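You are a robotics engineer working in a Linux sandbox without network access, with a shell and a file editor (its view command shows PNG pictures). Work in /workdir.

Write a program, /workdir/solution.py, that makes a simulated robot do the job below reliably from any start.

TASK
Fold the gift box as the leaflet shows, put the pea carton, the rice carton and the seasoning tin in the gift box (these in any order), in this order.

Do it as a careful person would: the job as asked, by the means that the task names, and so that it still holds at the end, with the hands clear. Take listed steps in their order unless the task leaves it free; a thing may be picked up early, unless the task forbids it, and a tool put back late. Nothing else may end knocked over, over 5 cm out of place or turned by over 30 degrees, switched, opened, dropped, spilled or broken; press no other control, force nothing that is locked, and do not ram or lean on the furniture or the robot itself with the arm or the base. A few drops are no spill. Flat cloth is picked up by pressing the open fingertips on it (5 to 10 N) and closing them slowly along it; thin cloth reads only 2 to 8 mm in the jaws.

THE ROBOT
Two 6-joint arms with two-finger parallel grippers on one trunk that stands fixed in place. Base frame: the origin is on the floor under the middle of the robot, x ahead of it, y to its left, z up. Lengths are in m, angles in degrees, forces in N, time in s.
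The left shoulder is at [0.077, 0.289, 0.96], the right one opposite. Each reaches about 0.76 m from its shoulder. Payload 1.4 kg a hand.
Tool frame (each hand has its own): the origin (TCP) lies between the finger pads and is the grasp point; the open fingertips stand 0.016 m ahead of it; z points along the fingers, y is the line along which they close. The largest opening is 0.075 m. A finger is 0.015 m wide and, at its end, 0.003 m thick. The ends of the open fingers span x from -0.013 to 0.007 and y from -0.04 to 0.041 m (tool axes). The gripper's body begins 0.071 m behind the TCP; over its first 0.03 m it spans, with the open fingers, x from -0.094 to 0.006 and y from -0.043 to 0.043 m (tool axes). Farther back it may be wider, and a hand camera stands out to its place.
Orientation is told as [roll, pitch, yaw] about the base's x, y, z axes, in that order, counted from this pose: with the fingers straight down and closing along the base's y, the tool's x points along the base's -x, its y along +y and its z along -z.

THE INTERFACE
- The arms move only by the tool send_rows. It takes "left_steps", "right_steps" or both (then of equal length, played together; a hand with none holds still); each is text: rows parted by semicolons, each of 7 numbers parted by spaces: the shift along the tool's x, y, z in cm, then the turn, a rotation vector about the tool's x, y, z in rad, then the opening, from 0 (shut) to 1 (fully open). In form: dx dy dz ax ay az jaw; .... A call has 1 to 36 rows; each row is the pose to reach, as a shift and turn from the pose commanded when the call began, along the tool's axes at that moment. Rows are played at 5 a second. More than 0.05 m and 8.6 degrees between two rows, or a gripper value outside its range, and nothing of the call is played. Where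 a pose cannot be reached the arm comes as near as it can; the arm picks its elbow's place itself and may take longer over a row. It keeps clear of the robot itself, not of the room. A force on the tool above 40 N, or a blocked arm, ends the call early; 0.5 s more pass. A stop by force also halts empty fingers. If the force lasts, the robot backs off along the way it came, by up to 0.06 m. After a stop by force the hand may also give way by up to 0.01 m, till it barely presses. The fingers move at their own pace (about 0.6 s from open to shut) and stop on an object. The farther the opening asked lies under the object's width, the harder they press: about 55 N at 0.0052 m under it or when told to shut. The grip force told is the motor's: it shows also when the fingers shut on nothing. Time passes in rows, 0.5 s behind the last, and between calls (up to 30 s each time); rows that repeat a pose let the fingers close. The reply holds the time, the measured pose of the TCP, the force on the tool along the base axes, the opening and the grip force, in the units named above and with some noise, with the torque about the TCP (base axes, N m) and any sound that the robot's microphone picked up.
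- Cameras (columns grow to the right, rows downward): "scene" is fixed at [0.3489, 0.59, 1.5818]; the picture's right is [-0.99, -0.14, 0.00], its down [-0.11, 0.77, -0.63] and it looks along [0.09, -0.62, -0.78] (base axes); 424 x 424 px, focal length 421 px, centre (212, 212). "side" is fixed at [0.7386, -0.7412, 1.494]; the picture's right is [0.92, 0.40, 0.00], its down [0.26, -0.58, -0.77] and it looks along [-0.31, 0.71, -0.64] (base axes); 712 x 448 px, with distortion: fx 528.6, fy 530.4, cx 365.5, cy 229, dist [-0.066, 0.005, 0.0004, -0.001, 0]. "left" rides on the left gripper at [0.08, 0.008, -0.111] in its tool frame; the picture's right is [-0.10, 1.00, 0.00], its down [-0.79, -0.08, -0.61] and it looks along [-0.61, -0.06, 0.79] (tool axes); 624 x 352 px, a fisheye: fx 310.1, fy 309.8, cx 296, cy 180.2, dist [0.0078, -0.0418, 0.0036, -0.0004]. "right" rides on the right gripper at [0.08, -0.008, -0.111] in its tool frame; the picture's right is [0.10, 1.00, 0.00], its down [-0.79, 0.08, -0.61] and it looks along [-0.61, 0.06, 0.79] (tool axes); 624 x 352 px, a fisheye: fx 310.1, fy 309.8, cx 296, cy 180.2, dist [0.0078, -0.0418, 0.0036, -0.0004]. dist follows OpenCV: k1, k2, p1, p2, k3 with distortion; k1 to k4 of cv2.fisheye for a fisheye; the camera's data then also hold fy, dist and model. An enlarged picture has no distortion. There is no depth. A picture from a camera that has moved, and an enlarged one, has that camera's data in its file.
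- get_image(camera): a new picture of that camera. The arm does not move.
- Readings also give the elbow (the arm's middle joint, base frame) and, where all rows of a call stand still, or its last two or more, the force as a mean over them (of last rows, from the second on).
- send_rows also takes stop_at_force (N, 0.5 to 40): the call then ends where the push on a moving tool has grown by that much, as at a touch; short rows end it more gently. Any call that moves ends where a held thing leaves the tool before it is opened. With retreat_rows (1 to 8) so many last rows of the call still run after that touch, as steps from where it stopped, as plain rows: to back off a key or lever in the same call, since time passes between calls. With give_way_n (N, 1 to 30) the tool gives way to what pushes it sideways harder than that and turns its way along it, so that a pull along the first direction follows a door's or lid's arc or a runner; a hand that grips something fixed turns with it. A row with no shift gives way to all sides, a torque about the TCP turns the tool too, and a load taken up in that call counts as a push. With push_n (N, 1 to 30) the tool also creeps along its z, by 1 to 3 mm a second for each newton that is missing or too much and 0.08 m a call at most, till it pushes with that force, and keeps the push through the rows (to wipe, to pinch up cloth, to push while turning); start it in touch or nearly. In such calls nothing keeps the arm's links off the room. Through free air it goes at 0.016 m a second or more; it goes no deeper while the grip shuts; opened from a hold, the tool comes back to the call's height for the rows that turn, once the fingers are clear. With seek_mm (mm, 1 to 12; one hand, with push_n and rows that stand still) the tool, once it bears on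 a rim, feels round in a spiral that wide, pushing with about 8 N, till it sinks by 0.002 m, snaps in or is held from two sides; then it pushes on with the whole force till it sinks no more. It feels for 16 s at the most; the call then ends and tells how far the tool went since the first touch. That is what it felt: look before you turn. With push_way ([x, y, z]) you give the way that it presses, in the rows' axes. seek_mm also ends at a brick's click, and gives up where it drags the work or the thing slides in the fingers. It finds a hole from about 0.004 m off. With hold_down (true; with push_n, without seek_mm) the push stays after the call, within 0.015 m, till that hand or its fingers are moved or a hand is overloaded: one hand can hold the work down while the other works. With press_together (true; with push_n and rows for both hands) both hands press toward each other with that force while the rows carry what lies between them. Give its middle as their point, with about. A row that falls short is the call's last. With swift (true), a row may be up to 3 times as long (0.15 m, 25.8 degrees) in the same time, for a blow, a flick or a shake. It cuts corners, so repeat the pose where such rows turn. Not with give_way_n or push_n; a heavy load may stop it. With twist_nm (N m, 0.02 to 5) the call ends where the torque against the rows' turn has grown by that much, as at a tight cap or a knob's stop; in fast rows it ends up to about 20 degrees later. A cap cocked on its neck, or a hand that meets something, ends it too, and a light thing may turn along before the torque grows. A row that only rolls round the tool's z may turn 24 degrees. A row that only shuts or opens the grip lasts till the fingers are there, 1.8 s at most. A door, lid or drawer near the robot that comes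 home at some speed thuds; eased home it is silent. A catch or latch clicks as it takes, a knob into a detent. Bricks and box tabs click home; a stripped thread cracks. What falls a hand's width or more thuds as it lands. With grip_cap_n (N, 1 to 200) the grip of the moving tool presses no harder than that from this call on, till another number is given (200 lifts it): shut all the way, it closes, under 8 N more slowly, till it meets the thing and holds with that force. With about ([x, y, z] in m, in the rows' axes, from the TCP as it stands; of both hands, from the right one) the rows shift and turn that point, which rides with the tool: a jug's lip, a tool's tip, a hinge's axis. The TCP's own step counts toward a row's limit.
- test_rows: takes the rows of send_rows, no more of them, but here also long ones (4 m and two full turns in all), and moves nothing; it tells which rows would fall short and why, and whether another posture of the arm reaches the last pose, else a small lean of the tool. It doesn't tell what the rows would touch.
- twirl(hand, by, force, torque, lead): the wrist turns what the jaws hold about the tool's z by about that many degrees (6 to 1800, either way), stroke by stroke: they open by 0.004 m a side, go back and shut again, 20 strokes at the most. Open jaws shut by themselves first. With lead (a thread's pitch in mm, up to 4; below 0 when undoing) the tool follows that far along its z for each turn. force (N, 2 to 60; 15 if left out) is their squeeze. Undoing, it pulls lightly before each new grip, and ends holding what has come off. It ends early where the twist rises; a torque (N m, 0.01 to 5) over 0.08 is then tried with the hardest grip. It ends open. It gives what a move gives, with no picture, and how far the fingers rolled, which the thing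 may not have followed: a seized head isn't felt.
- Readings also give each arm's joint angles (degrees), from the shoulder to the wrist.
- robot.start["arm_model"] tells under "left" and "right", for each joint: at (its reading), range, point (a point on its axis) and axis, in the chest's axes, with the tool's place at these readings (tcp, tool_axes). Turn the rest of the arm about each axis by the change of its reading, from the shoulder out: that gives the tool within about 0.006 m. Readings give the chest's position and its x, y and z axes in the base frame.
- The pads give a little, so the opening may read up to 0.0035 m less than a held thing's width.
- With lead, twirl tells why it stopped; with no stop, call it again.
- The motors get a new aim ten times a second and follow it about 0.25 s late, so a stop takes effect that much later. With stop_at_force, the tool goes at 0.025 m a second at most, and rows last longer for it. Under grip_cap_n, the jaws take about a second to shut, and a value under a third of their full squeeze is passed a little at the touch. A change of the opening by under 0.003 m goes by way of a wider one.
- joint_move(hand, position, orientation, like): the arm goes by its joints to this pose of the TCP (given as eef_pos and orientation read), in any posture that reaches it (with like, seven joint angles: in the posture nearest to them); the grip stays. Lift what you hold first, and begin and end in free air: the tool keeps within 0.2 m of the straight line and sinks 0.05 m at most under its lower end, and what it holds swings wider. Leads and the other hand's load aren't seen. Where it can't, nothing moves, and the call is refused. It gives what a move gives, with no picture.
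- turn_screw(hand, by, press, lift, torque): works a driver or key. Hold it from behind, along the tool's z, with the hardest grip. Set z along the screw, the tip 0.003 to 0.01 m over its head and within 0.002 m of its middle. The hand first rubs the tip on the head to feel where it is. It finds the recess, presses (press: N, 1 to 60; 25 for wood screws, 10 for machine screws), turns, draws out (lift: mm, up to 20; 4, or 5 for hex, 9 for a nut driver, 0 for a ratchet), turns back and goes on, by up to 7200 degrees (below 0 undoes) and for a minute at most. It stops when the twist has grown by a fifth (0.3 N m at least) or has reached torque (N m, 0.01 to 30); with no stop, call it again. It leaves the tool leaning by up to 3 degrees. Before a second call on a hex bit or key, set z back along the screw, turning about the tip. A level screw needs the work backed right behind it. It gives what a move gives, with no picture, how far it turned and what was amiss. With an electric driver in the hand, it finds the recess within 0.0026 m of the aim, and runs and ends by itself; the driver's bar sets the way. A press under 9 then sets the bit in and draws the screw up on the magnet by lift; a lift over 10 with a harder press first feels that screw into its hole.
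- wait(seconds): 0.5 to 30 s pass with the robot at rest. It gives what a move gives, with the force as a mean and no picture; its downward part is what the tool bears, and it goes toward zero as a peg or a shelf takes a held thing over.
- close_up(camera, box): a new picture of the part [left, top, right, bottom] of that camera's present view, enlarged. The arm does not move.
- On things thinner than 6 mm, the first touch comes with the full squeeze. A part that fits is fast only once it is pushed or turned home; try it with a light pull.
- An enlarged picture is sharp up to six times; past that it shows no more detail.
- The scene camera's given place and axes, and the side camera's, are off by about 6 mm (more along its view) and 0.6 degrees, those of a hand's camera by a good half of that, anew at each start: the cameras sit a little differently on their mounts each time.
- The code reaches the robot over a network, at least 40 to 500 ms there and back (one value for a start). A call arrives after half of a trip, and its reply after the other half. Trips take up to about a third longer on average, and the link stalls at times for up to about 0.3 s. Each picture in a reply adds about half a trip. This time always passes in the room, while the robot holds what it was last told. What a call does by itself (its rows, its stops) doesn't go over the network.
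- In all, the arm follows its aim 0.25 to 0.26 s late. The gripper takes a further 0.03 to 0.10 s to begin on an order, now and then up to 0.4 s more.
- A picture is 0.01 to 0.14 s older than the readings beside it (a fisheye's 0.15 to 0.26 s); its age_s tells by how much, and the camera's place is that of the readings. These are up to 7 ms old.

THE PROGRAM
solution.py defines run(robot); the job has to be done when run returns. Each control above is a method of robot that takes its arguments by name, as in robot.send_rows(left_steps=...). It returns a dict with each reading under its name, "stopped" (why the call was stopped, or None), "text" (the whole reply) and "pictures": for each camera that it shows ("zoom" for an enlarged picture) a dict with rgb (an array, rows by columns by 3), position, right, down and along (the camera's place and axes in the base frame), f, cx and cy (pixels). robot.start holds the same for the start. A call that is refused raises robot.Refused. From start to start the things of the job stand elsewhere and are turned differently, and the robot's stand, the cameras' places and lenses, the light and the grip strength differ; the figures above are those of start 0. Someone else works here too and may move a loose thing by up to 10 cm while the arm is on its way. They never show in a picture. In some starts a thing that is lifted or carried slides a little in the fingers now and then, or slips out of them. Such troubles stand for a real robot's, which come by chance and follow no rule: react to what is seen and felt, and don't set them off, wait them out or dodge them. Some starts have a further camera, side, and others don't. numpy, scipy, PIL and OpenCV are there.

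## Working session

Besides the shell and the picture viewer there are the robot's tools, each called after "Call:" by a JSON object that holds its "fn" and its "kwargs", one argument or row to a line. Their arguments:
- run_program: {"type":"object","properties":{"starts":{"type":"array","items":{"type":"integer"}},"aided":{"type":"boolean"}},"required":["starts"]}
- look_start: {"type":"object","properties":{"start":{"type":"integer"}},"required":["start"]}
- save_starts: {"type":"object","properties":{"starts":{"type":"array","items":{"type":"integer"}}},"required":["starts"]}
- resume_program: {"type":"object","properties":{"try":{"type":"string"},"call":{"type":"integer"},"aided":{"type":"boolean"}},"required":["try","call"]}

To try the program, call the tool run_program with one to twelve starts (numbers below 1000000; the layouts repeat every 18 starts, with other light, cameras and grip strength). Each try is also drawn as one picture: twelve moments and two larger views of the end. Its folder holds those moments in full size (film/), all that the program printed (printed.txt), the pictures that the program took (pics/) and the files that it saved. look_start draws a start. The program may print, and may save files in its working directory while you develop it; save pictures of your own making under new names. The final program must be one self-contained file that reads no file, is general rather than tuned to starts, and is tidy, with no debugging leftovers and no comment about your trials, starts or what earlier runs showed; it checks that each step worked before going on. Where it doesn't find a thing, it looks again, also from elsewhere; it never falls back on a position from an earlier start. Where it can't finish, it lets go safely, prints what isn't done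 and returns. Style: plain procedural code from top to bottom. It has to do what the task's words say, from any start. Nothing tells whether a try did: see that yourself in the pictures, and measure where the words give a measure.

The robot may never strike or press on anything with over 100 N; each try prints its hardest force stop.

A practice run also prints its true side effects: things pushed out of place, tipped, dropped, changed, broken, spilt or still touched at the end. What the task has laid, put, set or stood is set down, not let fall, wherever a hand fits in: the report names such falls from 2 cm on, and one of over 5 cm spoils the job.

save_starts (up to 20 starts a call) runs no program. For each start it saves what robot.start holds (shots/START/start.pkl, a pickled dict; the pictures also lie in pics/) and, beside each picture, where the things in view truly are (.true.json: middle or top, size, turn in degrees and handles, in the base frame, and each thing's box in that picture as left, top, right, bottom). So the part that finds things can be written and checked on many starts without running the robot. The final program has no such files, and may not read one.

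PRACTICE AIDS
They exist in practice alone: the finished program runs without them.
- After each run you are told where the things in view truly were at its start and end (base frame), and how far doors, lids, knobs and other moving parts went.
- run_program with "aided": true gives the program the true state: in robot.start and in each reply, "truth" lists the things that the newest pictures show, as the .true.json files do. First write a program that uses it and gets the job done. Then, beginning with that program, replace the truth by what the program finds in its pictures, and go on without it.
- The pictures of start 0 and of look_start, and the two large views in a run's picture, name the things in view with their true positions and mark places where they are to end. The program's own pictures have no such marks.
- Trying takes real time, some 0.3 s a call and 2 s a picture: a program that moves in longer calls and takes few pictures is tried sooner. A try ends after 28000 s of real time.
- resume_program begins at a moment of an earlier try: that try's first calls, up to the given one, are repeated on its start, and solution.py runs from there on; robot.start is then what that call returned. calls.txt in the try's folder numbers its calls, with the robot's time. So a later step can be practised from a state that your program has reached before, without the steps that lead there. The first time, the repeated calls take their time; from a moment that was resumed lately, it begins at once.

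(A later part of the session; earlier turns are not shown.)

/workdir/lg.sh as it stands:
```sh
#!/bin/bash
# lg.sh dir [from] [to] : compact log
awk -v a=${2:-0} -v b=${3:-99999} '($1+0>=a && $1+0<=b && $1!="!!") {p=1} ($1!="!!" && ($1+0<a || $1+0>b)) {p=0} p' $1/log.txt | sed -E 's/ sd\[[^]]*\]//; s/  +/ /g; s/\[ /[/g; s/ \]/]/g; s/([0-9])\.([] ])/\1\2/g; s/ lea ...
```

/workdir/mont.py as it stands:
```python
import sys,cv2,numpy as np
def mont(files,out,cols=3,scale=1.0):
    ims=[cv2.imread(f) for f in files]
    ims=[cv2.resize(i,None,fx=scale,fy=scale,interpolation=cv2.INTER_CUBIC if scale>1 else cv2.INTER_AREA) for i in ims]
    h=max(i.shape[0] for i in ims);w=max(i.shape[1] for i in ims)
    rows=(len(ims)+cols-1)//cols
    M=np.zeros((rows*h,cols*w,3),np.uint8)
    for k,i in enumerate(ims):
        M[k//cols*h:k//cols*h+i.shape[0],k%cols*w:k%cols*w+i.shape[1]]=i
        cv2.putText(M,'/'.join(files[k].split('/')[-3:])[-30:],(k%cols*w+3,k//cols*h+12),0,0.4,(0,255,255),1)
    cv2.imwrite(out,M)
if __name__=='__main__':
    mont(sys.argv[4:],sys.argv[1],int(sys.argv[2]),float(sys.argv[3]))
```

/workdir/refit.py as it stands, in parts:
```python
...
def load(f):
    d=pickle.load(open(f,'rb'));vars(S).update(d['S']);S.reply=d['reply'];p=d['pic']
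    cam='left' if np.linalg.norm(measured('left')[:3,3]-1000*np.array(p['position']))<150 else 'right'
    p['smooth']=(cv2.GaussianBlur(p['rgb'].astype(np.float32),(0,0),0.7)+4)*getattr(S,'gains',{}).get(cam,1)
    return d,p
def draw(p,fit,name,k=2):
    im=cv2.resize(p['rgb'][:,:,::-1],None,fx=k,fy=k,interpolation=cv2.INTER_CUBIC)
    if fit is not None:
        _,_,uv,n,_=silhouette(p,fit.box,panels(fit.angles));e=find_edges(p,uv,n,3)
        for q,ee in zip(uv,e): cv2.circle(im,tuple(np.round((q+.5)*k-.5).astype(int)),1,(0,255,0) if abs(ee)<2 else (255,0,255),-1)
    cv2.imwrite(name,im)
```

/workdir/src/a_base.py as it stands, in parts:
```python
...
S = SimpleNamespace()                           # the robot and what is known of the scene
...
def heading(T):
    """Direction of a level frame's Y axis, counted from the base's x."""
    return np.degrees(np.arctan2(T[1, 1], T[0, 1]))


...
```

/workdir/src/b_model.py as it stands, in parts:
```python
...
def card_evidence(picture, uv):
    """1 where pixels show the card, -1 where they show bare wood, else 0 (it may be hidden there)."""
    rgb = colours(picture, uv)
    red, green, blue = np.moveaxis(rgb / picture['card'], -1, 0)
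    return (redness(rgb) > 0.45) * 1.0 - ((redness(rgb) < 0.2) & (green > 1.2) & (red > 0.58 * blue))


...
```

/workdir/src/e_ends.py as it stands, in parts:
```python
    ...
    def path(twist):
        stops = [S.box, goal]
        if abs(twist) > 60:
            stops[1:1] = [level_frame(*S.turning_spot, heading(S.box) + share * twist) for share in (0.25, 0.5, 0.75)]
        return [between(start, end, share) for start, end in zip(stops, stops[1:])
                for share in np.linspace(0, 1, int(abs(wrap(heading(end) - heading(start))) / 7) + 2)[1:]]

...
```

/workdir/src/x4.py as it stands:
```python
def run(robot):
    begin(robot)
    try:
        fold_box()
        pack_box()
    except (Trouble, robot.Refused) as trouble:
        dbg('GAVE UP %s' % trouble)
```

```bash
cd /workdir; for s in 14 11 4; do echo "== $s"; n=$(grep -n SAVE runs/048_start$s/log.txt | sed -n 3p | cut -d: -f1); t=$(sed -n ${n}p runs/048_start$s/log.txt | awk '{print $1}'); W=200 ./lg.sh runs/048_start$s $t | sed -E 's/ \| box \[[^]]*\] h[-0-9]*//; s/ [ew][-+]+\?[-0-9]+//g; s/ [Eite]-[-+]?[=?][-0-9]+//g; s/ e\+-=[0-9]+//' | grep -vE "lifted|lowered| take | held " | head -62; done
```

```text
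== 14
 335 fit31 127/0.000 d[-0.7 0.5 0.7 0.3 0.2 -0.5] w+ 91~1(90) w- 87~1(88)
 335 SAVE state032
 337 fit33 125/0.000 d[-1.2 -2 0.7 0.1 0.2 0.5] E+ -0~2(0) t+ -1~4(0) i+ -0~4(0)
 346 under | l tip [0.4 212 8.4] lean -41.0 F [1 3 -0] o0.0 g40 | r tip [-75.5 -69.8 36.3] F [1 1 -0] o2.0 g52 t6 e++=91 w-=87
 352 upright | l tip [-4.3 110 46.8] lean -12.3 F [1 6 2] o0.0 g40 t0 e++=91 E+=90 i+=2 t+=3 w-=88 w+=90
 354 up | l tip [-2.4 114.9 69.6] lean -11.6 F [1 3 -1] o0.0 g40 t2 e++=91 E+=90 i+=2 t+=4 w-=90 w+=90
 358 swept | l tip [1.3 106.5 34.9] F [-1 -2 6] o40.0 g1 t0 e++=94 E+=83 i+=70 t+=61 w-=88 w+=90
 360 low | l tip [0.8 105 14.9] F [-1 -2 2] o30.2 g0 t0 e++=90 E+=88 i+=66 t+=87 w-=88 w+=90
 361 squeezed | l tip [0.9 111.9 15] F [-1 1 1] o8.4 g52 t0 e++=90 E+=90 i+=109 t+=72 w-=88 w+=90
 !! ['heard: click, click']
 364 pushed | l tip [0.4 110.8 10.1] F [1 1 19] o9.3 g14 t0 e++=90 E+=90 i+=100 t+=80 w-=88 w+=90
 368 open | l tip [0.7 110.8 3.2] F [0 -1 1] o30.2 g0 t0 e++=90 E+=90 i+=98 t+=82 w-=88 w+=90
 376 top | l tip [-7.3 108.3 52.2] F [-2 -0 16] o69.9 g0 t0 e++=90 E+=90 i+=93 t+=86 w-=88 w+=90
 381 fit34 92/0.000 d[0.3 1.5 -1.8 -0.3 -0.2 -0.3] E+ 89~1(90) t+ 87~5(86) i+ 93~5(93)
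 381 SAVE state035
 388 carry s -1 twist -180 room 27
 390 fit36 100/0.000 d[-2.7 -1.8 -0 -0.7 -0.8 0.2] w+ 86~4(88) w- 90~4(90)
 403 carried | l tip [-53.5 -6.4 29.4] lean -3.3 F [-0 1 2] o2.0 g52 t3 e++=89 w-=90 w+=88
 410 fit37 111/0.000 d[31.7 -9.3 0.8 1.2 0.5 -1.3] w+ 88~1(88) w- 92~1(90)
 421 fit38 163/0.000 d[-1.4 13 1.8 1.1 -1 2.9] E+ 3~2(0) t+ 2~4(1) i+ 2~4(1)
 430 under | l tip [1.5 213.3 8.8] lean -40.8 F [1 3 -1] o0.0 g41 | r tip [-71.9 -70.9 34.3] F [1 0 -1] o2.0 g52 t6 e++=89 E+=2 w-=90 w
 436 upright | l tip [-2.5 113.3 46.3] lean -11.8 F [-0 7 3] o0.0 g40 t0 e++=90 E+=90 i+=3 t+=4 w-=90
 438 up | l tip [-0.6 115.4 70.3] lean -11.6 F [0 2 -1] o0.0 g40 t1 e++=90 E+=90 i+=2 t+=4 w-=91
 443 swept | l tip [1.4 106.8 33.4] F [1 -2 5] o40.6 g0 t0 e++=89 E+=84 i+=63 t+=69 w-=90
 444 low | l tip [0.6 104.9 15.6] F [1 -1 2] o29.9 g0 t0 e++=90 E+=88 i+=62 t+=90 w-=90
 446 squeezed | l tip [1.7 112.5 15.7] F [-0 1 2] o8.4 g52 t0 e++=90 E+=90 i+=109 t+=71 w-=88
 !! ['heard: click, click']
 448 pushed | l tip [0.8 111 10.6] F [0 1 20] o9.3 g14 t0 e++=90 E+=90 i+=100 t+=80 w-=88
 452 open | l tip [0.3 112.1 0.6] F [-0 1 -0] o30.2 g0 t0 e++=90 E+=90 i+=98 t+=81 w-=88
 462 top | l tip [-8.5 108.7 51.3] lean -2.0 F [3 0 16] o69.9 g0 t0 e++=90 E+=90 i+=91 t+=88 w-=88
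 467 fit39 132/0.000 d[3.1 0.6 -2 -0.4 0.2 -0.6] E+ 89~1(89) t+ 87~5(88) i+ 93~5(91)
 473 SAVE state040
 476 good41 seas match 0.87 at [604.2 -239.6 759.2] yaw 6 err [-10.8 -16.6 -12.8] 69
 476 good42 rice match 0.50 at [477.9 -253.4 766.7] yaw 27 err [-14.1 -15.4 -5.3] 0
 476 good43 pea match 0.04 at [502.3 -341.4 777.8] yaw -225 err [-27.7 -28.4 5.8] -72
 477 good44 rice match 0.97 at [485.9 -250 763.3] yaw 25 err [-6.1 -12 -8.7] -2
 477 good45 pea match 0.91 at [525.1 -325.5 762.7] yaw 25 err [-4.9 -12.5 -9.3] -2
 479 carry s 1 twist 56 room 42
 480 fit46 96/0.000 d[-4.1 -7 1.6 -0.8 0.8 -0.7] w+ 86~4(86) w- 90~4(88)
 490 carried | l tip [65.2 3 28.7] F [-0 2 2] o2.3 g52 t1 e++=90 E+=90 i+=91 t+=88 w-=88 w+=92
 495 SAVE state047
 495 plan pea carton (90, 90, 0, -10)
 496 good48 pea match 0.96 at [527.3 -314.9 765.8] yaw 25 err [-2.7 -1.9 -6.2] -2
 500 astride [-4.4 -0 9.9] | r tip [-216 -363.7 19.1] F [0 -0 -0] o74.5 g0 t0 e++=90 E+=90 i+=91 t+=88 w+=91
 502 gripped | r tip [-216.1 -363.3 18.1] F [-1 0 0] o43.8 g41 t0 e++=90 E+=90 i+=91 t+=88 w+=91
 504 fit49 93/0.045 d[4.9 -3 -2 0 2.5 -3.6] 
 504 fit50 79/0.000 d[2.2 -0.4 -1.8 -0.2 2.1 8.4] 
 504 TROUBLE pack: the right hand cannot get where it should | l tip [-330 319.9 200.7] lean 3.0 F [1 0 -1] o30.2 g0 | r tip [-295 -76.1 116.3] F [-3 -4 -2] o43.8 g41 t0 e--=
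 !! ['heard: thud']
 515 TROUBLE pack: the pea carton is out of reach | l tip [-330.5 319 200.7] lean 2.6 F [-1 -0 -0] o42.0 g0 | r tip [-384.5 -410 200.5] F [0 1 0] o74.8 g0 t0 e+
 520 TROUBLE pack: the pea carton is out of reach | l tip [-330.8 318.9 200.7] lean 2.6 F [-1 -0 0] o54.2 g0 | r tip [-385.1 -409.7 200.2] F [1 1 0] o74.8 g0 t0
 525 GAVE UP the pea carton is out of reach
== 11
 394 fit38 91/0.000 d[-8.9 3.7 1.6 0.4 0.5 0.5] w+ 92~1(90) w- 86~2(90)
 394 SAVE state039
 396 fit40 112/0.000 d[-1.1 -0.1 4.8 0 -0.2 1] E+ -0~2(0) t+ -1~4(0) i+ -0~4(-0)
 404 under | l tip [-2.2 204.8 10.4] lean -42.3 F [1 2 -1] o0.0 g36 | r tip [-68 -67.9 37.6] F [1 2 -0] o2.0 g53 t6 e++=90 w-=89
 411 upright | l tip [-0.2 108.1 52.6] lean -12.9 F [1 6 8] o0.0 g36 t0 e++=90 E+=90 t+=20 w-=89 w+=89
 412 up | l tip [-2.3 108.6 73.9] lean -13.1 F [1 1 -0] o0.0 g36 t0 e++=90 E+=90 i+=2 t+=25 w-=89 w+=89
 417 swept | l tip [3.1 122.4 26.1] lean 3.3 F [-1 1 2] o39.8 g0 t0 e++=90 E+=65 i+=2 t+=23 w-=89 w+=89
 419 low | l tip [3.7 129.4 23.8] lean 4.2 F [0 3 10] o30.8 g4 t0 e++=87 E+=61 i+=2 t+=29 w-=89 w+=89
 420 squeezed | l tip [4.2 116.5 31.3] F [1 2 17] o5.5 g53 t0 e++=90 E+=90 i+=-7 t+=5 w-=88 w+=88
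 420 TROUBLE close_end: the jaws are not round the double wall | l tip [4.2 116.5 31.3] F [1 2 17] o5.5 g53 | r tip [-63.1 -59 26.3] F [-3 -2 9] o2.0 g52 t0 e+-
 434 fit41 140/0.000 d[7.2 -2.1 1.5 0 -0.1 -1] w+ 87~2(88) w- 83~1(81)
 445 fit42 105/0.000 d[-3.3 -1.3 -2.3 0.4 0.2 -0.4] E+ 47~1(49) t+ 11~4(19) i+ 7~4(1)
 453 under | l tip [-1.3 204.8 10.1] lean -41.9 F [1 2 -1] o0.0 g36 | r tip [-66.4 -56 37.5] F [1 2 -0] o2.0 g52 t6 e++=90 E+=49 t+=19 w-=88
 459 upright | l tip [-4.7 116.8 45.9] lean -11.1 F [-0 7 3] o0.0 g36 t0 e++=90 E+=90 t+=19 w-=88 w+=88
 461 up | l tip [-2.3 108.8 73.1] lean -13.1 F [-1 3 -0] o0.0 g36 t0 e++=90 E+=90 i+=2 t+=24 w-=88 w+=88
 466 swept | l tip [-1.3 108.7 26.6] F [-1 -3 2] o39.8 g1 t0 e++=89 E+=87 i+=68 t+=76 w-=88 w+=88
 467 low | l tip [-0.2 105.6 15] F [-0 0 2] o30.0 g0 t0 e++=90 E+=88 i+=66 t+=88 w-=88 w+=88
 468 squeezed | l tip [-0.2 112.5 14.6] F [-0 1 0] o8.6 g53 t0 e++=90 E+=90 i+=111 t+=69 w-=87 w+=87
 !! ['heard: click, click']
 471 pushed | l tip [0.4 110.8 2.1] F [-1 1 15] o9.4 g8 t0 e++=90 E+=90 i+=99 t+=82 w-=87 w+=87
 475 open | l tip [0.9 113.3 3.5] F [0 1 1] o30.0 g0 t0 e++=90 E+=90 i+=98 t+=81 w-=87 w+=87
 483 top | l tip [-3.6 107.8 53.2] F [-2 -0 16] o69.8 g0 t0 e++=90 E+=90 i+=92 t+=88 w-=87 w+=87
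 488 fit43 91/0.020 d[25.5 -32.4 -11.4 2 0.6 -0.1] E+ 56~3(89) t+ 46~5(88) i+ 55~5(92)
 490 fit44 121/0.027 d[-10.5 -0.1 0.9 -1.3 0.8 -1.1] E+ 52~3(89) t+ 45~3(88) i+ 55~4(92)
 499 upright | l tip [7.4 105 48.2] lean -28.6 F [-1 9 -2] o63.2 g4 t3 e++=90 E+=90 i+=92 t+=87 w-=90 w+=87
 503 swept | l tip [3.4 120.4 25.2] lean 2.4 F [1 0 -0] o39.8 g0 t3 e++=90 E+=90 i+=93 t+=87 w-=91 w+=87
 504 low | l tip [2 112.2 12.6] F [0 1 0] o29.6 g0 t0 e++=90 E+=90 i+=93 t+=87 w-=88 w+=87
 505 squeezed | l tip [1.1 115.5 12.7] F [-1 3 2] o8.6 g53 t0 e++=90 E+=90 i+=94 t+=87 w-=88 w+=87
 508 pushed | l tip [1.4 111.4 11] F [-2 0 23] o9.4 g13 t0 e++=90 E+=90 i+=94 t+=87 w-=88 w+=87
 512 open | l tip [1.4 117.5 13] F [-1 1 2] o30.0 g0 t0 e++=90 E+=90 i+=94 t+=86 w-=88 w+=87
 521 top | l tip [0.1 110.3 61.6] F [-4 -1 25] o69.8 g0 t0 e++=90 E+=89 i+=90 t+=90 w-=88 w+=87
 526 fit45 96/0.000 d[6.3 -24.9 -3.1 -0.2 0.3 -1] E+ 60~2(89) t+ 49~4(90) i+ 58~4(90)
 534 upright | l tip [0.6 101.9 49.1] lean -29.3 F [-1 11 -2] o62.8 g5 t1 e++=90 E+=90 i+=90 t+=89 w-=88 w+=87
 538 swept | l tip [2.8 121 26] lean 2.7 F [0 0 -0] o39.8 g0 t1 e++=90 E+=89 i+=90 t+=89 w-=89 w+=87
 540 low | l tip [1.4 112.6 15.8] F [-1 1 2] o29.6 g0 t0 e++=90 E+=89 i+=90 t+=89 w-=88 w+=87
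 541 squeezed | l tip [0.8 115.6 15.1] F [-2 2 3] o8.6 g52 t0 e++=90 E+=90 i+=92 t+=89 w-=88 w+=87
 544 pushed | l tip [0.6 111.8 13.3] F [-0 1 24] o9.4 g12 t0 e++=90 E+=90 i+=92 t+=89 w-=88 w+=87
 548 open | l tip [0.8 115 15.5] F [1 1 2] o30.0 g0 t0 e++=90 E+=89 i+=92 t+=88 w-=88 w+=86
 557 top | l tip [1 110.6 63.9] F [-5 -1 24] o69.8 g0 t0 e++=90 E+=89 i+=89 t+=90 w-=88 w+=86
 562 fit46 98/0.015 d[-1.9 4.8 1.3 -1.6 -0.2 -1.9] E+ 88~1(89) t+ 87~5(90) i+ 93~5(89)
 562 SAVE state047
 569 carry s -1 twist -175 room 27
 570 fit48 104/0.000 d[-6.6 8.8 1.5 0.5 -0.4 0.8] w+ 81~4(88) w- 86~4(86)
 584 carried | l tip [-69.3 -1.9 25.9] lean 7.6 F [1 -1 -1] o2.0 g53 t5 e++=88 w-=88 w+=88
 592 fit49 126/0.000 d[4.7 -5.2 0.3 0.1 0.7 -0.1] w+ 83~2(88) w- 89~1(88)
 602 fit50 138/0.000 d[-0.7 4.6 4.7 -0.3 -1.5 0.3] E+ 8~2(0) t+ 3~4(1) i+ 3~4(1)
 !! ['stopped in row 4 (left hand): the force on the tool passed its limit at 40 N (the readings are from after the stop); the commanded']
 611 under | l tip [0.1 211 15.4] lean -42.7 F [-0 -0 0] o0.0 g0 | r tip [-70.2 -67.8 33.2] F [0 -0 0] o2.0 g53 t5 e++=88 w-=89
 617 upright | l tip [-9.2 88.2 39.7] lean -16.4 F [1 1 -1] o0.0 g0 t0 e++=89 i+=5 t+=64 w-=89
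 617 TROUBLE close_end: the end flap does not come upright | l tip [-9.2 88.2 39.7] lean -16.4 F [1 1 -1] o0.0 g0 | r tip [-67.1 -61.6 26.8] F [-0 -1 8] o2.0 g53 t0 e-
 630 fit51 124/0.000 d[8.9 -10.3 1.4 -0.1 -0 -2.2] w+ 84~2(88) w- 91~1(89)
 641 fit52 125/0.011 d[-0.5 -6.1 -1.4 0.9 -0.2 -0] E+ -6~3(0) t+ -3~4(64) i+ -2~5(5)
 649 under | l tip [1.3 209.9 12.6] lean -41.3 F [1 3 1] o0.0 g41 | r tip [-69.5 -51.9 36.1] F [2 1 -1] o2.0 g53 t6 e++=86 i+=5 t+=64 w
 656 upright | l tip [-8.6 83.6 46] lean -18.0 F [1 -0 0] o0.0 g41 t0 e++=87 i+=5 t+=66 w-=89 w+=88
 656 TROUBLE close_end: the end flap does not come upright | l tip [-8.6 83.6 46] lean -18.0 F [1 -0 0] o0.0 g41 | r tip [-66.7 -50.6 27.6] F [0 -1 7] o2.0 g53 t0 e-+=
 670 fit53 119/0.000 d[7.8 3.2 0.8 -0.3 0.4 -1.5] w+ 84~2(88) w- 91~1(89)
 680 fit54 120/0.015 d[-1.5 -8 0.3 0.1 -0.4 0.2] E+ -8~3(0) t+ -3~4(65) i+ -3~5(5)
 688 under | l tip [1.4 209.8 12.4] lean -41.0 F [1 4 2] o0.0 g41 | r tip [-70.1 -50.8 36] F [1 2 -1] o2.0 g53 t6 e++=87 i+=5 t+=65 w-=
 695 upright | l tip [-8.3 82.2 45.7] lean -18.0 F [1 -0 0] o0.0 g41 t0 e++=87 i+=5 t+=66 w-=89 w+=88
 695 TROUBLE close_end: the end flap does not come upright | l tip [-8.3 82.2 45.7] lean -18.0 F [1 -0 0] o0.0 g41 | r tip [-66.9 -49.5 27.6] F [0 -1 7] o2.0 g53 t0 e-
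 705 GAVE UP the end flap does not come upright
== 4
 331 fit31 133/0.002 d[-12.2 3.9 1.7 0.6 1 -2] w+ 90~1(88) w- 87~1(89)
 331 SAVE state032
 333 fit33 124/0.003 d[9.5 -4 4 0.4 -0.3 5.4] E+ -1~2(0) t+ -0~4(-0) i+ 0~4(-0)
 341 under | l tip [-0.8 206.9 8.8] lean -41.8 F [-0 2 0] o0.0 g41 | r tip [-77.2 -64.2 37.9] F [0 1 -0] o2.0 g58 t6 e++=82 w-=88
 347 upright | l tip [0.9 106.1 56.8] lean -13.7 F [2 6 9] o0.0 g41 t0 e++=91 E+=91 t+=28 w-=89 w+=86
 348 up | l tip [-1.8 110.4 73.6] lean -12.8 F [-0 1 0] o0.0 g40 t0 e++=90 E+=90 i+=3 t+=25 w-=89 w+=86
 353 swept | l tip [2.1 124.6 26] lean 3.6 F [-1 1 1] o39.7 g0 t0 e++=86 E+=67 i+=2 t+=22 w-=89 w+=85
 355 low | l tip [2.5 126.3 26] lean 4.0 F [-2 4 9] o31.3 g6 t0 e++=87 E+=69 t+=22 w-=89 w+=85
 356 squeezed | l tip [5.4 119.2 30.3] F [-2 2 14] o5.2 g58 t0 e++=90 E+=90 i+=-5 t+=6 w-=87 w+=85
 356 TROUBLE close_end: the jaws are not round the double wall | l tip [5.4 119.2 30.3] F [-2 2 14] o5.2 g58 | r tip [-71.3 -52.9 27.4] F [-1 -2 6] o2.0 g58 t0 
 369 fit34 134/0.000 d[3.5 -1.6 2.2 -0.1 0.3 -4.7] w+ 84~1(85) w- 83~1(81)
 379 fit35 114/0.007 d[-1.1 1.5 -2 0.3 0.3 2.7] E+ 48~1(49) t+ 12~4(19) i+ 7~4(1)
 386 under | l tip [-2.4 204.2 9.8] lean -42.2 F [1 2 -1] o0.0 g45 | r tip [-70.9 -56.1 37.2] F [1 -0 -1] o2.0 g58 t6 e++=83 E+=49 t+=19 w-=87
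 392 upright | l tip [-4.5 118.8 52.7] lean -10.7 F [1 8 7] o0.0 g44 t0 e++=91 E+=90 t+=19 w-=87 w+=85
 394 up | l tip [-2.9 109.1 73.4] lean -13.0 F [-3 0 1] o0.0 g44 t0 e++=90 E+=90 i+=2 t+=24 w-=87 w+=84
 399 swept | l tip [2.1 122.5 28] lean 3.2 F [-1 1 3] o39.7 g0 t0 e++=86 E+=66 i+=2 t+=22 w-=87 w+=84
 400 low | l tip [2.8 127.6 26.5] lean 4.2 F [-3 3 9] o31.0 g6 t0 e++=85 E+=63 i+=2 t+=27 w-=87 w+=84
 401 squeezed | l tip [6 117.1 32.2] F [-1 3 16] o5.2 g58 t0 e++=90 E+=90 i+=-6 t+=7 w-=86 w+=84
 401 TROUBLE close_end: the jaws are not round the double wall | l tip [6 117.1 32.2] F [-1 3 16] o5.2 g58 | r tip [-67.5 -55.3 26.3] F [-2 -3 8] o2.0 g58 t0 e+
 415 fit36 134/0.000 d[9.2 -5.1 0.4 -0.3 0.4 -3.2] w+ 83~2(84) w- 83~1(81)
 425 fit37 123/0.013 d[-0.4 -3.1 -11.3 0.3 -2.5 2.4] E+ 46~1(51) t+ 12~4(19) i+ 6~4(1)
 432 under | l tip [4.8 216.1 15.5] lean -40.0 F [-1 4 2] o0.0 g35 | r tip [-72.3 -50.2 37.8] F [0 2 -1] o2.0 g58 t6 e++=82 E+=40 t+=13 w-=87 w+=84
 438 upright | l tip [-2.3 123.2 46.3] lean -9.7 F [-0 9 5] o0.0 g34 t0 e++=91 E+=90 t+=17 w-=88 w+=84
 440 up | l tip [-1.1 116 68.3] lean -11.5 F [0 3 -1] o0.0 g34 t3 e++=90 E+=90 t+=17 w-=90 w+=84
 445 swept | l tip [1.2 110.6 29.2] F [-0 -2 2] o40.6 g0 t0 e++=89 E+=89 i+=51 t+=98 w-=88 w+=86
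 446 low | l tip [0.6 105 14.5] F [3 -0 1] o29.9 g1 t0 e++=90 E+=89 i+=59 t+=98 w-=88 w+=86
 447 squeezed | l tip [0.9 113.4 13.4] F [-2 2 3] o8.4 g58 t0 e++=90 E+=90 i+=111 t+=70 w-=87 w+=86
 !! ['heard: click, click']
 450 pushed | l tip [0.6 110.4 11.4] F [-1 1 22] o9.0 g15 t0 e++=90 E+=90 i+=100 t+=80 w-=87 w+=86
 454 open | l tip [1.1 115.6 12.9] F [1 0 1] o30.2 g0 t0 e++=90 E+=90 i+=99 t+=80 w-=87 w+=86
 462 top | l tip [-3.4 110.8 61.8] F [1 -0 24] o70.2 g0 t0 e++=90 E+=89 i+=88 t+=91 w-=87 w+=86
 467 fit38 90/0.003 d[5.9 3.6 1.4 -1.9 -1.2 2.1] E+ 88~1(89) t+ 87~5(91) i+ 93~5(88)
 467 SAVE state039
 473 carry s 1 twist 177 room 26
 475 fit40 100/0.000 d[-6 -2.9 1 -0.1 2.1 -7.4] w+ 85~2(87) w- 85~1(86)
 488 carried | l tip [67.3 0.7 27.3] lean -2.0 F [2 1 2] o2.0 g58 t0 e++=89 w-=86 w+=92
 495 fit41 135/0.009 d[4.3 -11 0.9 0.2 0.3 -2.7] w+ 84~2(92) w- 88~1(86)
 505 fit42 138/0.043 d[-4.7 7.9 4.4 0.4 -0.3 2.7] E+ 1~2(0) t+ 1~4(1) i+ 1~4(1)
 505 fit43 134/0.044 d[-9 -23.7 5.5 -0.2 -0.9 -1.6] E+ 2~2(0) t+ 0~4(1) i+ 0~4(1)
 508 fit44 134/0.057 d[-3.5 14.8 6.4 0.3 -0.4 2.4] E+ 1~2(0) t+ 0~4(1) i+ 0~4(1)
 508 fit45 134/0.047 d[-8.7 -23.5 5.9 -0.1 -0.7 -1.6] E+ 2~3(0) t+ 0~4(1) i+ 0~4(1)
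 510 fit46 125/0.046 d[-6.2 18.4 9.9 -0.6 -1 2.5] E+ 3~3(0) t+ 0~4(1) i+ 0~4(1)
 510 fit47 138/0.000 d[-14.7 -30.4 -1.2 -1.4 -3 -3.1] E+ 5~2(0) t+ 1~4(1) i+ 1~4(1)
 !! ['stopped in row 4 (left hand): the force on the tool passed its limit at 40 N (the readings are from after the stop); the commanded']
 519 under | l tip [0.3 238.3 21.8] lean -40.6 F [-0 -1 -0] o0.0 g0 | r tip [-56.3 -79.9 33.7] F [-1 0 1] o2.0 g58 t6 w-=88 w+=9
 525 upright | l tip [-10 87.4 38.8] lean -17.2 F [0 -0 -1] o0.0 g0 t0 e++=89 w-=88
 525 TROUBLE close_end: the end flap does not come upright | l tip [-10 87.4 38.8] lean -17.2 F [0 -0 -1] o0.0 g0 | r tip [-51.5 -76.1 26.3] F [-1 -2 7] o2.0 g58 t0 e-
 538 fit48 127/0.029 d[19.9 -24.8 0.4 -0.4 -0.1 -1.1] w+ 83~2(91) w- 91~1(88)
 548 fit49 128/0.057 d[-5.7 12.1 3.6 0.7 1 2.7] E+ 1~2(0) t+ -1~4(-0) i+ -0~4(-0)
 548 fit50 129/0.063 d[-6.7 -21.3 4.4 -0.1 0.6 -1.9] E+ 1~3(0) t+ -1~4(-0) i+ -0~4(-0)
 551 fit51 128/0.055 d[-5 18.5 4.2 0.7 1.1 2.3] E+ 1~2(0) t+ -0~4(-0) i+ -0~4(-0)
 551 fit52 129/0.059 d[-6.7 -21.4 4.3 -0.1 0.7 -1.8] E+ 2~3(0) t+ -1~4(-0) i+ -1~4(-0)
 553 fit53 122/0.036 d[-9.5 18.4 0.6 1.9 0.5 2] E+ 3~2(0) t+ -0~4(-0) i+ -1~4(-0)
 !! ['stopped in row 4 (left hand): the force on the tool passed its limit at 40 N (the readings are from after the stop); the commanded']
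 561 under | l tip [3.1 228.4 16.4] lean -40.0 F [0 -0 -0] o0.0 g0 | r tip [-62.7 -73.8 33.6] F [-1 0 -0] o2.0 g58 t6 e++=89 w-=88
 567 upright | l tip [-9.7 84.9 44.9] lean -17.9 F [1 2 -1] o0.0 g0 t0 e++=89 w-=88
 567 TROUBLE close_end: the end flap does not come upright | l tip [-9.7 84.9 44.9] lean -17.9 F [1 2 -1] o0.0 g0 | r tip [-58.1 -71.4 26.5] F [-1 -0 8] o2.0 g58 t0 e-
 580 fit54 122/0.020 d[15.7 -19.5 1.1 -0.2 -0.1 -2.5] w+ 82~2(91) w- 91~1(88)
 590 fit55 138/0.054 d[-5.2 5 3.4 -0.6 1.2 2.5] E+ 1~2(0) t+ -0~4(-0) i+ 0~4(-0)
 590 fit56 132/0.058 d[-5.6 -32.5 5.1 -1.2 0.7 -1.8] E+ 1~2(0) t+ -0~4(-0) i+ -0~4(-0)
 592 fit57 134/0.052 d[-4 15.6 4.3 -0.7 1.1 2.3] E+ 1~2(0) t+ -0~4(-0) i+ 0~4(-0)
 592 fit58 135/0.055 d[-5.9 -32.7 4.3 -1.4 0.5 -1.7] E+ 1~2(0) t+ 0~4(-0) i+ 0~4(-0)
```

```bash
cd /workdir; cat refit.py; tail -12 runs/048_start14/moves.txt | cut -c1-220; grep -n "^ *50[0-9]" runs/048_start14/moves.txt | cut -c1-200
```

```text
import sys,glob,pickle,warnings;warnings.simplefilter('ignore')
sys.path.insert(0,'/workdir')
import numpy as np,cv2,solution as m
from solution import *
def load(f):
    d=pickle.load(open(f,'rb'));vars(S).update(d['S']);S.reply=d['reply'];p=d['pic']
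    cam='left' if np.linalg.norm(measured('left')[:3,3]-1000*np.array(p['position']))<150 else 'right'
    p['smooth']=(cv2.GaussianBlur(p['rgb'].astype(np.float32),(0,0),0.7)+4)*getattr(S,'gains',{}).get(cam,1)
    return d,p
def draw(p,fit,name,k=2):
    im=cv2.resize(p['rgb'][:,:,::-1],None,fx=k,fy=k,interpolation=cv2.INTER_CUBIC)
    if fit is not None:
        _,_,uv,n,_=silhouette(p,fit.box,panels(fit.angles));e=find_edges(p,uv,n,3)
        for q,ee in zip(uv,e): cv2.circle(im,tuple(np.round((q+.5)*k-.5).astype(int)),1,(0,255,0) if abs(ee)<2 else (255,0,255),-1)
    cv2.imwrite(name,im)
508.3 l at [332.3 431.4 958.2] rpy [0.7 0.1 0.2] aim-at [-0.4  0.   0.3] rot [-0.1 -0.   0. ] F [-0.2  0.2  0.1] M [-0.02, 0.02, 0.0] o42.0 g0 q [-22.  15.  92.  72.  91. -22.]
509.2 r at [389.7  33.4 874.1] rpy [-0.8 -9.3 55.6] aim-at [ 0.9 -0.1  1.5] rot [ 0.1 -0.3 -0.1] F [ 0.5  0.6 -0.8] M [-0.01, 0.01, 0.02] o43.8 g41 q [ 46.  50.  57.  64.  89. -10.]
510.2 r at [389.7  33.5 873.6] rpy [-0.9 -9.4 55.6] aim-at [ 0.9 -0.2  2. ] rot [ 0.  -0.1 -0.1] F [ 0.3  1.2 -0.2] M [-0.01, 0.0, -0.04] o55.7 g0 q [ 46.  50.  57.  64.  89. -10.]
511.7 r at [385.3  28.3 973.9] rpy [ -1.  -10.4  55.7] aim-at [-0.1 -1.3  1. ] rot [-0.7  0.5 -0.2] F [-0.8 -0.6 -0.6] M [-0.02, -0.02, -0.01] o55.7 g0 q [ 46.  52.  30.  88.  89. -10.]
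512.6 l at [331.5 430.4 958.5] rpy [0.2 0.1 0. ] aim-at [-1.5 -0.4  1.5] rot [-0.2 -0.1  0. ] F [ 0.5 -0.2 -0.8] M [0.01, -0.01, 0.01] o42.0 g0 q [-22.  15.  92.  73.  90. -22.]
512.6 r at [385.8  28.5 975.2] rpy [ -1.1 -10.6  55.7] aim-at [-0.6 -1.5 -0.3] rot [-0.9  0.7 -0.2] F [1.1 1.3 1.5] M [0.0, 0.01, 0.01] o55.7 g0 q [ 46.  52.  29.  88.  89. -10.]
514.2 r at [ 322.2 -299.9  960.5] rpy [-0.1 -0.2  0.5] aim-at [-2.2 -0.1 -0.5] rot [ 0.1  0.2 -0.5] F [ 1.  -0.3  0.7] M [-0.03, 0.01, -0.01] o55.7 g0 q [  0.   7. 101.  71.  90.  -0.]
515.3 r at [ 320.7 -300.3  959.8] rpy [0.  0.  0.1] aim-at [-0.7  0.3  0.2] rot [ 0.   0.  -0.1] F [0.3 0.9 0.2] M [-0.02, 0.01, -0.01] o74.8 g0 q [  0.   7. 101.  71.  90.  -0.]
517.4 l at [331.6 430.3 958.3] rpy [0.3 0.1 0. ] aim-at [-0.2  0.2  0.2] rot [ 0.  0. -0.] F [ 0.6 -0.8 -0.2] M [-0.02, -0.01, 0.01] o54.2 g0 q [-22.  15.  92.  73.  90. -22.]
522.1 l at [331.2 430.1 958.1] rpy [0.3 0.2 0. ] aim-at [0.  0.3 0.4] rot [0. 0. 0.] F [0.1 0.7 0.3] M [0.0, -0.03, -0.02] o66.1 g0 q [-22.  15.  92.  73.  90. -22.]
523.8 l at [330.1 429.7 958.5] rpy [0.2 0.4 0. ] aim-at [-0.1  0.3  1.5] rot [-0.2 -0.4  0. ] F [0.9 0.4 0.5] M [0.03, -0.02, 0.01] o66.1 g0 q [-22.  15.  92.  73.  90. -22.]
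524.7 r at [ 319.7 -300.1  959.7] rpy [-0.1  0.2  0.1] aim-at [0.3 0.1 0.3] rot [ 0.1 -0.2 -0.1] F [-0.4 -0.1 -1.7] M [0.01, -0.01, 0.0] o74.8 g0 q [  0.   7. 102.  71.  90.  -0.]
290:500.0 r at [ 521.2 -316.5  779.8] rpy [ -1.3 -10.5  25.6] aim-at [ 0.6  0.4 -3.1] rot [-0.1  0.3 -0. ] F [ 0.1  0.  -0.2] M [-0.02, 0.04, 0.06] o74.5 g0 q [ -1.  52.  75.  43.  86. -26.]
291:501.7 r at [ 520.9 -316.3  778.8] rpy [ -1.2 -10.4  25.6] aim-at [ 0.9  0.2 -2.1] rot [-0.1  0.1 -0. ] F [-0.8 -0.8  0.4] M [0.06, -0.09, -0.01] o43.8 g41 q [ -1.  52.  75.  43.  86. -26.]
292:503.1 r at [ 517.3 -316.6  857.4] rpy [-0.4 -8.8 25.5] aim-at [4.5 0.5 9.3] rot [-0.1 -1.6 -0.1] F [-2.9 -0.3 -2. ] M [0.01, -0.05, -0.03] o43.8 g41 q [ -1.  47.  65.  60.  86. -26.]
293:504.5 r at [388.5  36.2 875.3] rpy [-0.9 -9.7 56. ] aim-at [ 5.3 -4.2  3.7] rot [-0.2 -0.4 -0.8] F [-3.2 -4.4 -2. ] M [0.0, 0.0, 0.0] o43.8 g41 q [ 46.  49.  57.  64.  89. -10.]
294:507.3 r at [390.6  33.3 875.6] rpy [-1.  -9.5 55.5] aim-at [ 3.2 -1.3  3.4] rot [-0.  -0.5 -0.3] F [-0.5 -0.9 -1.8] M [0.01, 0.02, 0.05] o43.8 g41 q [ 46.  49.  57.  64.  89. -10.]
295:508.3 l at [332.3 431.4 958.2] rpy [0.7 0.1 0.2] aim-at [-0.4  0.   0.3] rot [-0.1 -0.   0. ] F [-0.2  0.2  0.1] M [-0.02, 0.02, 0.0] o42.0 g0 q [-22.  15.  92.  72.  91. -22.]
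296:509.2 r at [389.7  33.4 874.1] rpy [-0.8 -9.3 55.6] aim-at [ 0.9 -0.1  1.5] rot [ 0.1 -0.3 -0.1] F [ 0.5  0.6 -0.8] M [-0.01, 0.01, 0.02] o43.8 g41 q [ 46.  50.  57.  64.  89. -10.]
```

```bash
cd /workdir; cat > /tmp/v.py <<'E'
import sys; sys.path.insert(0,'/workdir')
from refit import *
out=[]
for f in sys.argv[2:]:
    d,p=load('runs/'+f+'.pkl'); n='/tmp/v%d.png'%len(out); draw(p,d['fit'],n,1.5); out.append(n)
    print(f, S.box[:2,3], heading(S.box), d['fit'] and (d['fit'].box[:3,3], heading(d['fit'].box)))
import subprocess; subprocess.run(['python3','mont.py',sys.argv[1],'2','1']+out)
E
sed -i 's/(q+.5)\*k-.5/(q+.5)*k-.5/' refit.py; cp /tmp/v.py vf.py; python3 vf.py v.png 048_start14/fit049 048_start14/fit050 048_start11/fit043 048_start11/fit050 048_start4/fit042 048_start4/fit047
```

```text
048_start14/fit049 [350.  70.] 145.0 (array([352. ,  65.1, 743.5]), np.float64(141.37026423296075))
048_start14/fit050 [350.  70.] 145.0 (array([678. , 129.2, 735.9]), np.float64(93.40758630075655))
048_start11/fit043 [342.6 221.7] 87.00878494723916 (array([361.1, 193.2, 723.2]), np.float64(86.87498954139674))
048_start11/fit050 [349.7 229.8] 87.94406791630286 (array([344.5, 231.7, 737.2]), np.float64(88.20309303475828))
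048_start4/fit042 [349.3 224. ] 85.26361408009596 (array([341.8, 230.6, 738.1]), np.float64(88.02227862311895))
048_start4/fit047 [349.3 224. ] 85.26361408009596 (array([337.5, 238.2, 735.3]), np.float64(86.08236755798609))
```

View /workdir/v.png

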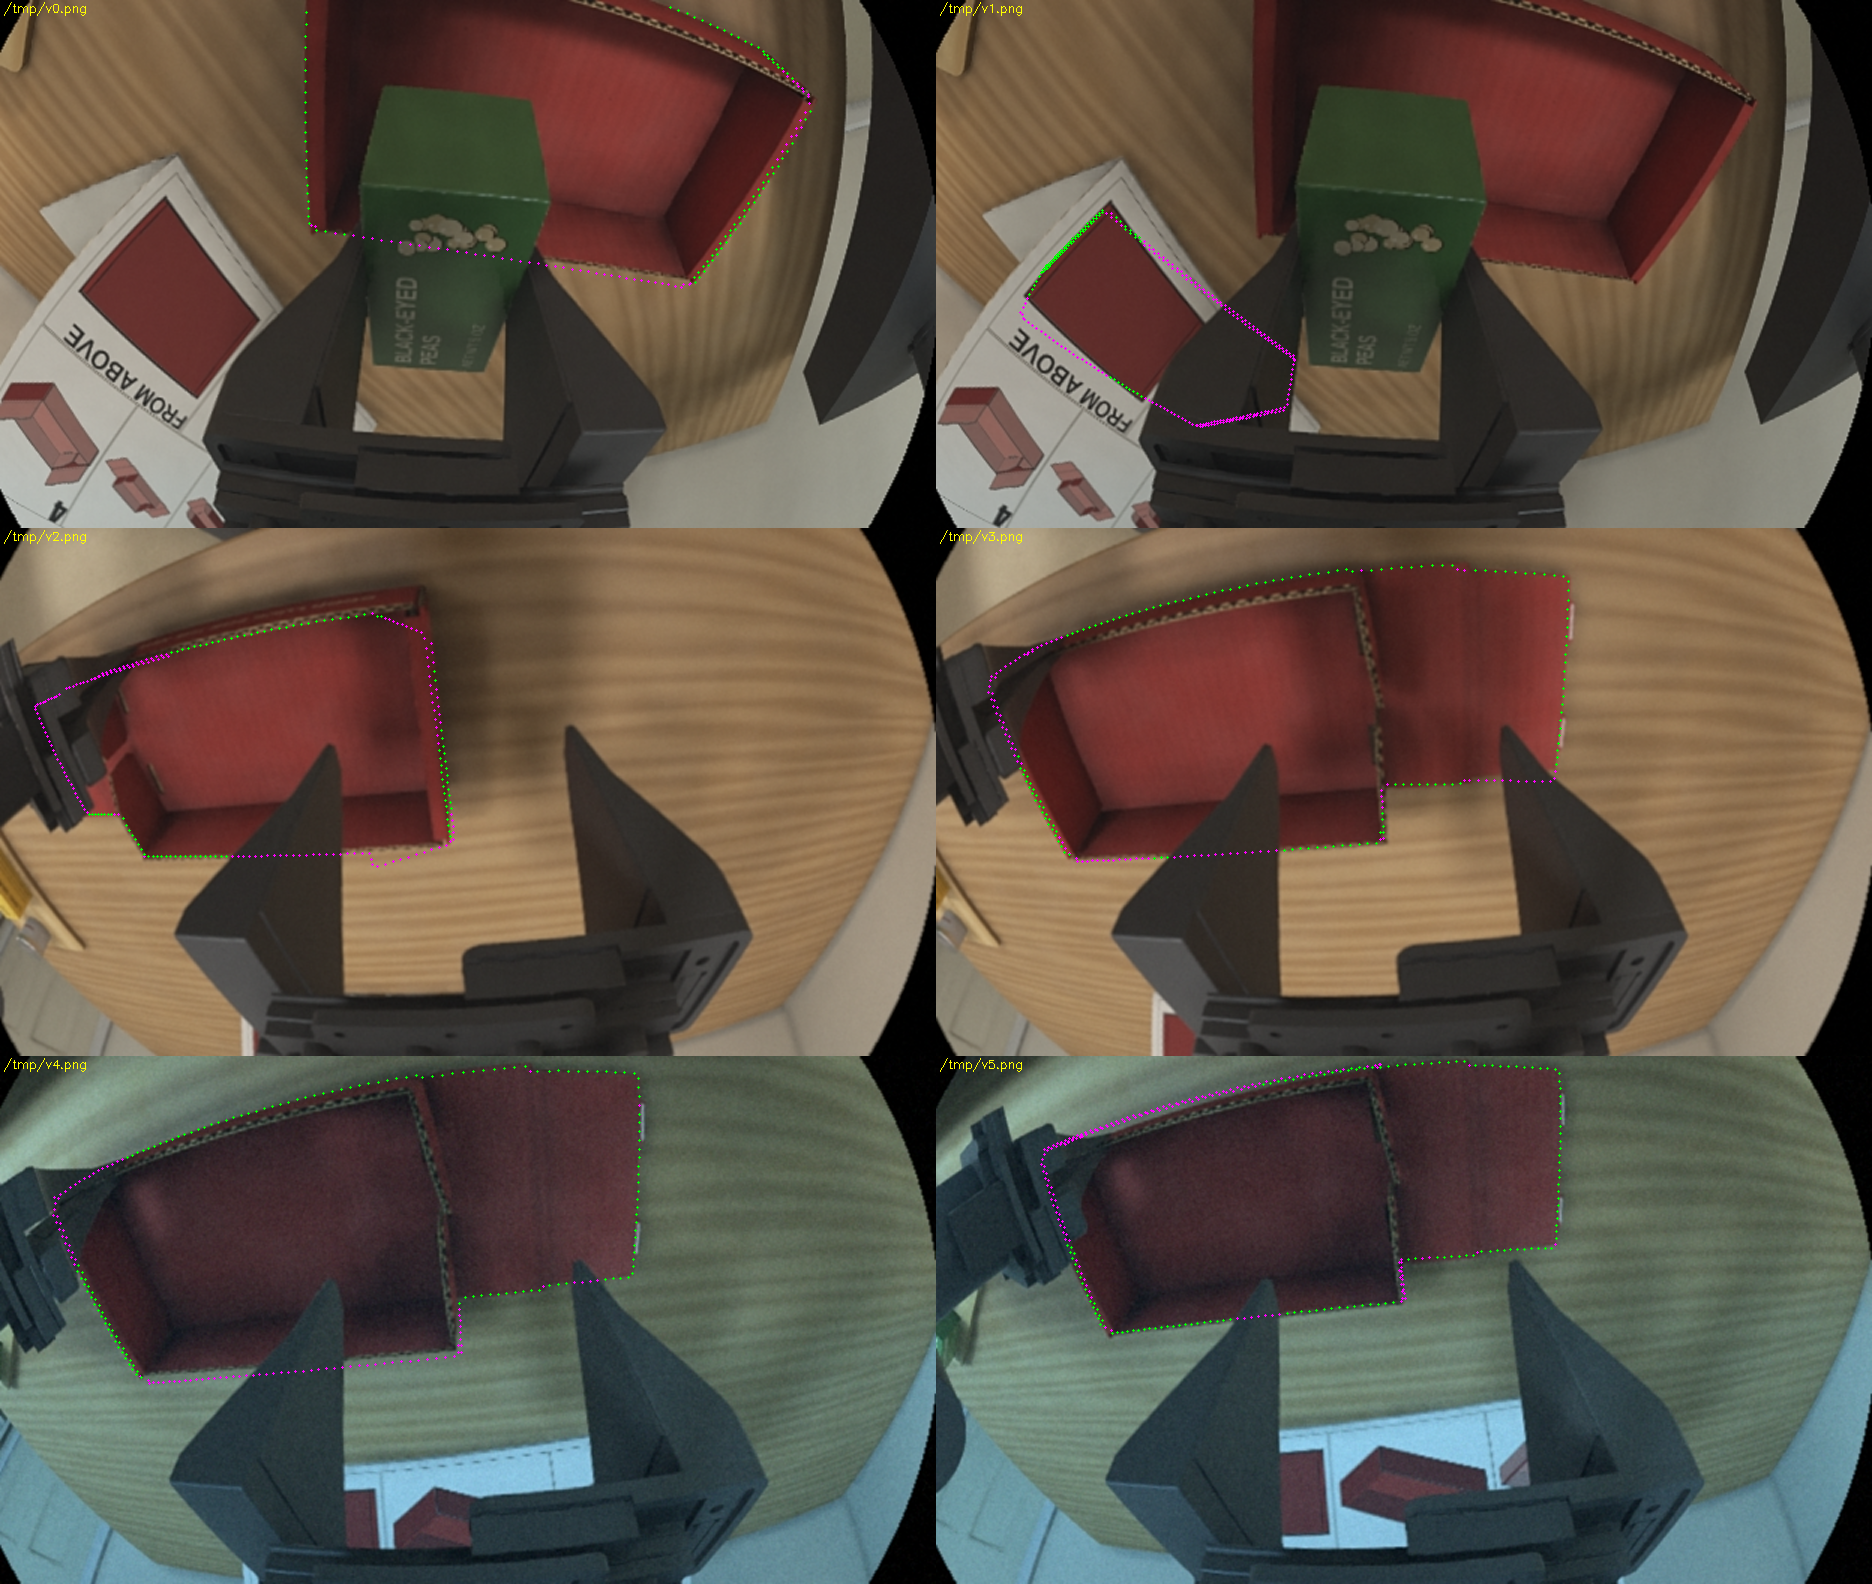

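```bash
cd /workdir; cat > ev.py <<'E'
import sys; sys.path.insert(0,'/workdir')
from refit import *
out=[]
for f in sys.argv[2:]:
    d,p=load('runs/'+f+'.pkl'); n='/tmp/v%d.png'%len(out)
    H,W=p['rgb'].shape[:2]; uv=np.dstack(np.meshgrid(np.arange(W),np.arange(H))).astype(np.float32)
    e=card_evidence(p,uv); im=p['rgb'][:,:,::-1].copy()//2; im[e==1]+=np.uint8([0,0,120]); im[e==-1]+=np.uint8([0,100,0])
    cv2.imwrite(n,im); out.append(n); print(f,p['card'],S.gains)
import subprocess; subprocess.run(['python3','mont.py',sys.argv[1],'2','1']+out)
E
python3 ev.py v.png 048_start14/fit049 048_start11/fit043 048_start4/fit042 048_start3/fit034; ls runs/048_start14/pics | tail -8
```

```text
048_start14/fit049 [100.1  50.2  47.6] {'scene': array([1., 1., 1.], dtype=float32), 'right': array([1., 1., 1.], dtype=float32), 'left': array([1. , 1. , 1.1], dtype=float32), 'side': array([1., 1., 1.], dtype=float32)}
048_start11/fit043 [109.1  52.9  49.5] {'scene': array([1., 1., 1.], dtype=float32), 'right': array([1., 1., 1.], dtype=float32), 'left': array([1., 1., 1.], dtype=float32), 'side': array([1., 1., 1.], dtype=float32)}
048_start4/fit042 [97.7 46.  41. ] {'scene': array([1., 1., 1.], dtype=float32), 'right': array([1., 1., 1.], dtype=float32), 'left': array([1.4, 1. , 0.8], dtype=float32), 'side': array([1.2, 1. , 0.8], dtype=float32)}
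048_start3/fit034 [126.7  59.9  54.9] {'scene': array([1., 1., 1.], dtype=float32), 'right': array([1., 1., 1.], dtype=float32), 'left': array([1., 1., 1.], dtype=float32), 'side': array([1., 1., 1.], dtype=float32)}
351_right.json
351_right.png
359_right.json
359_right.png
360_right.json
360_right.png
361_scene.json
361_scene.png
```

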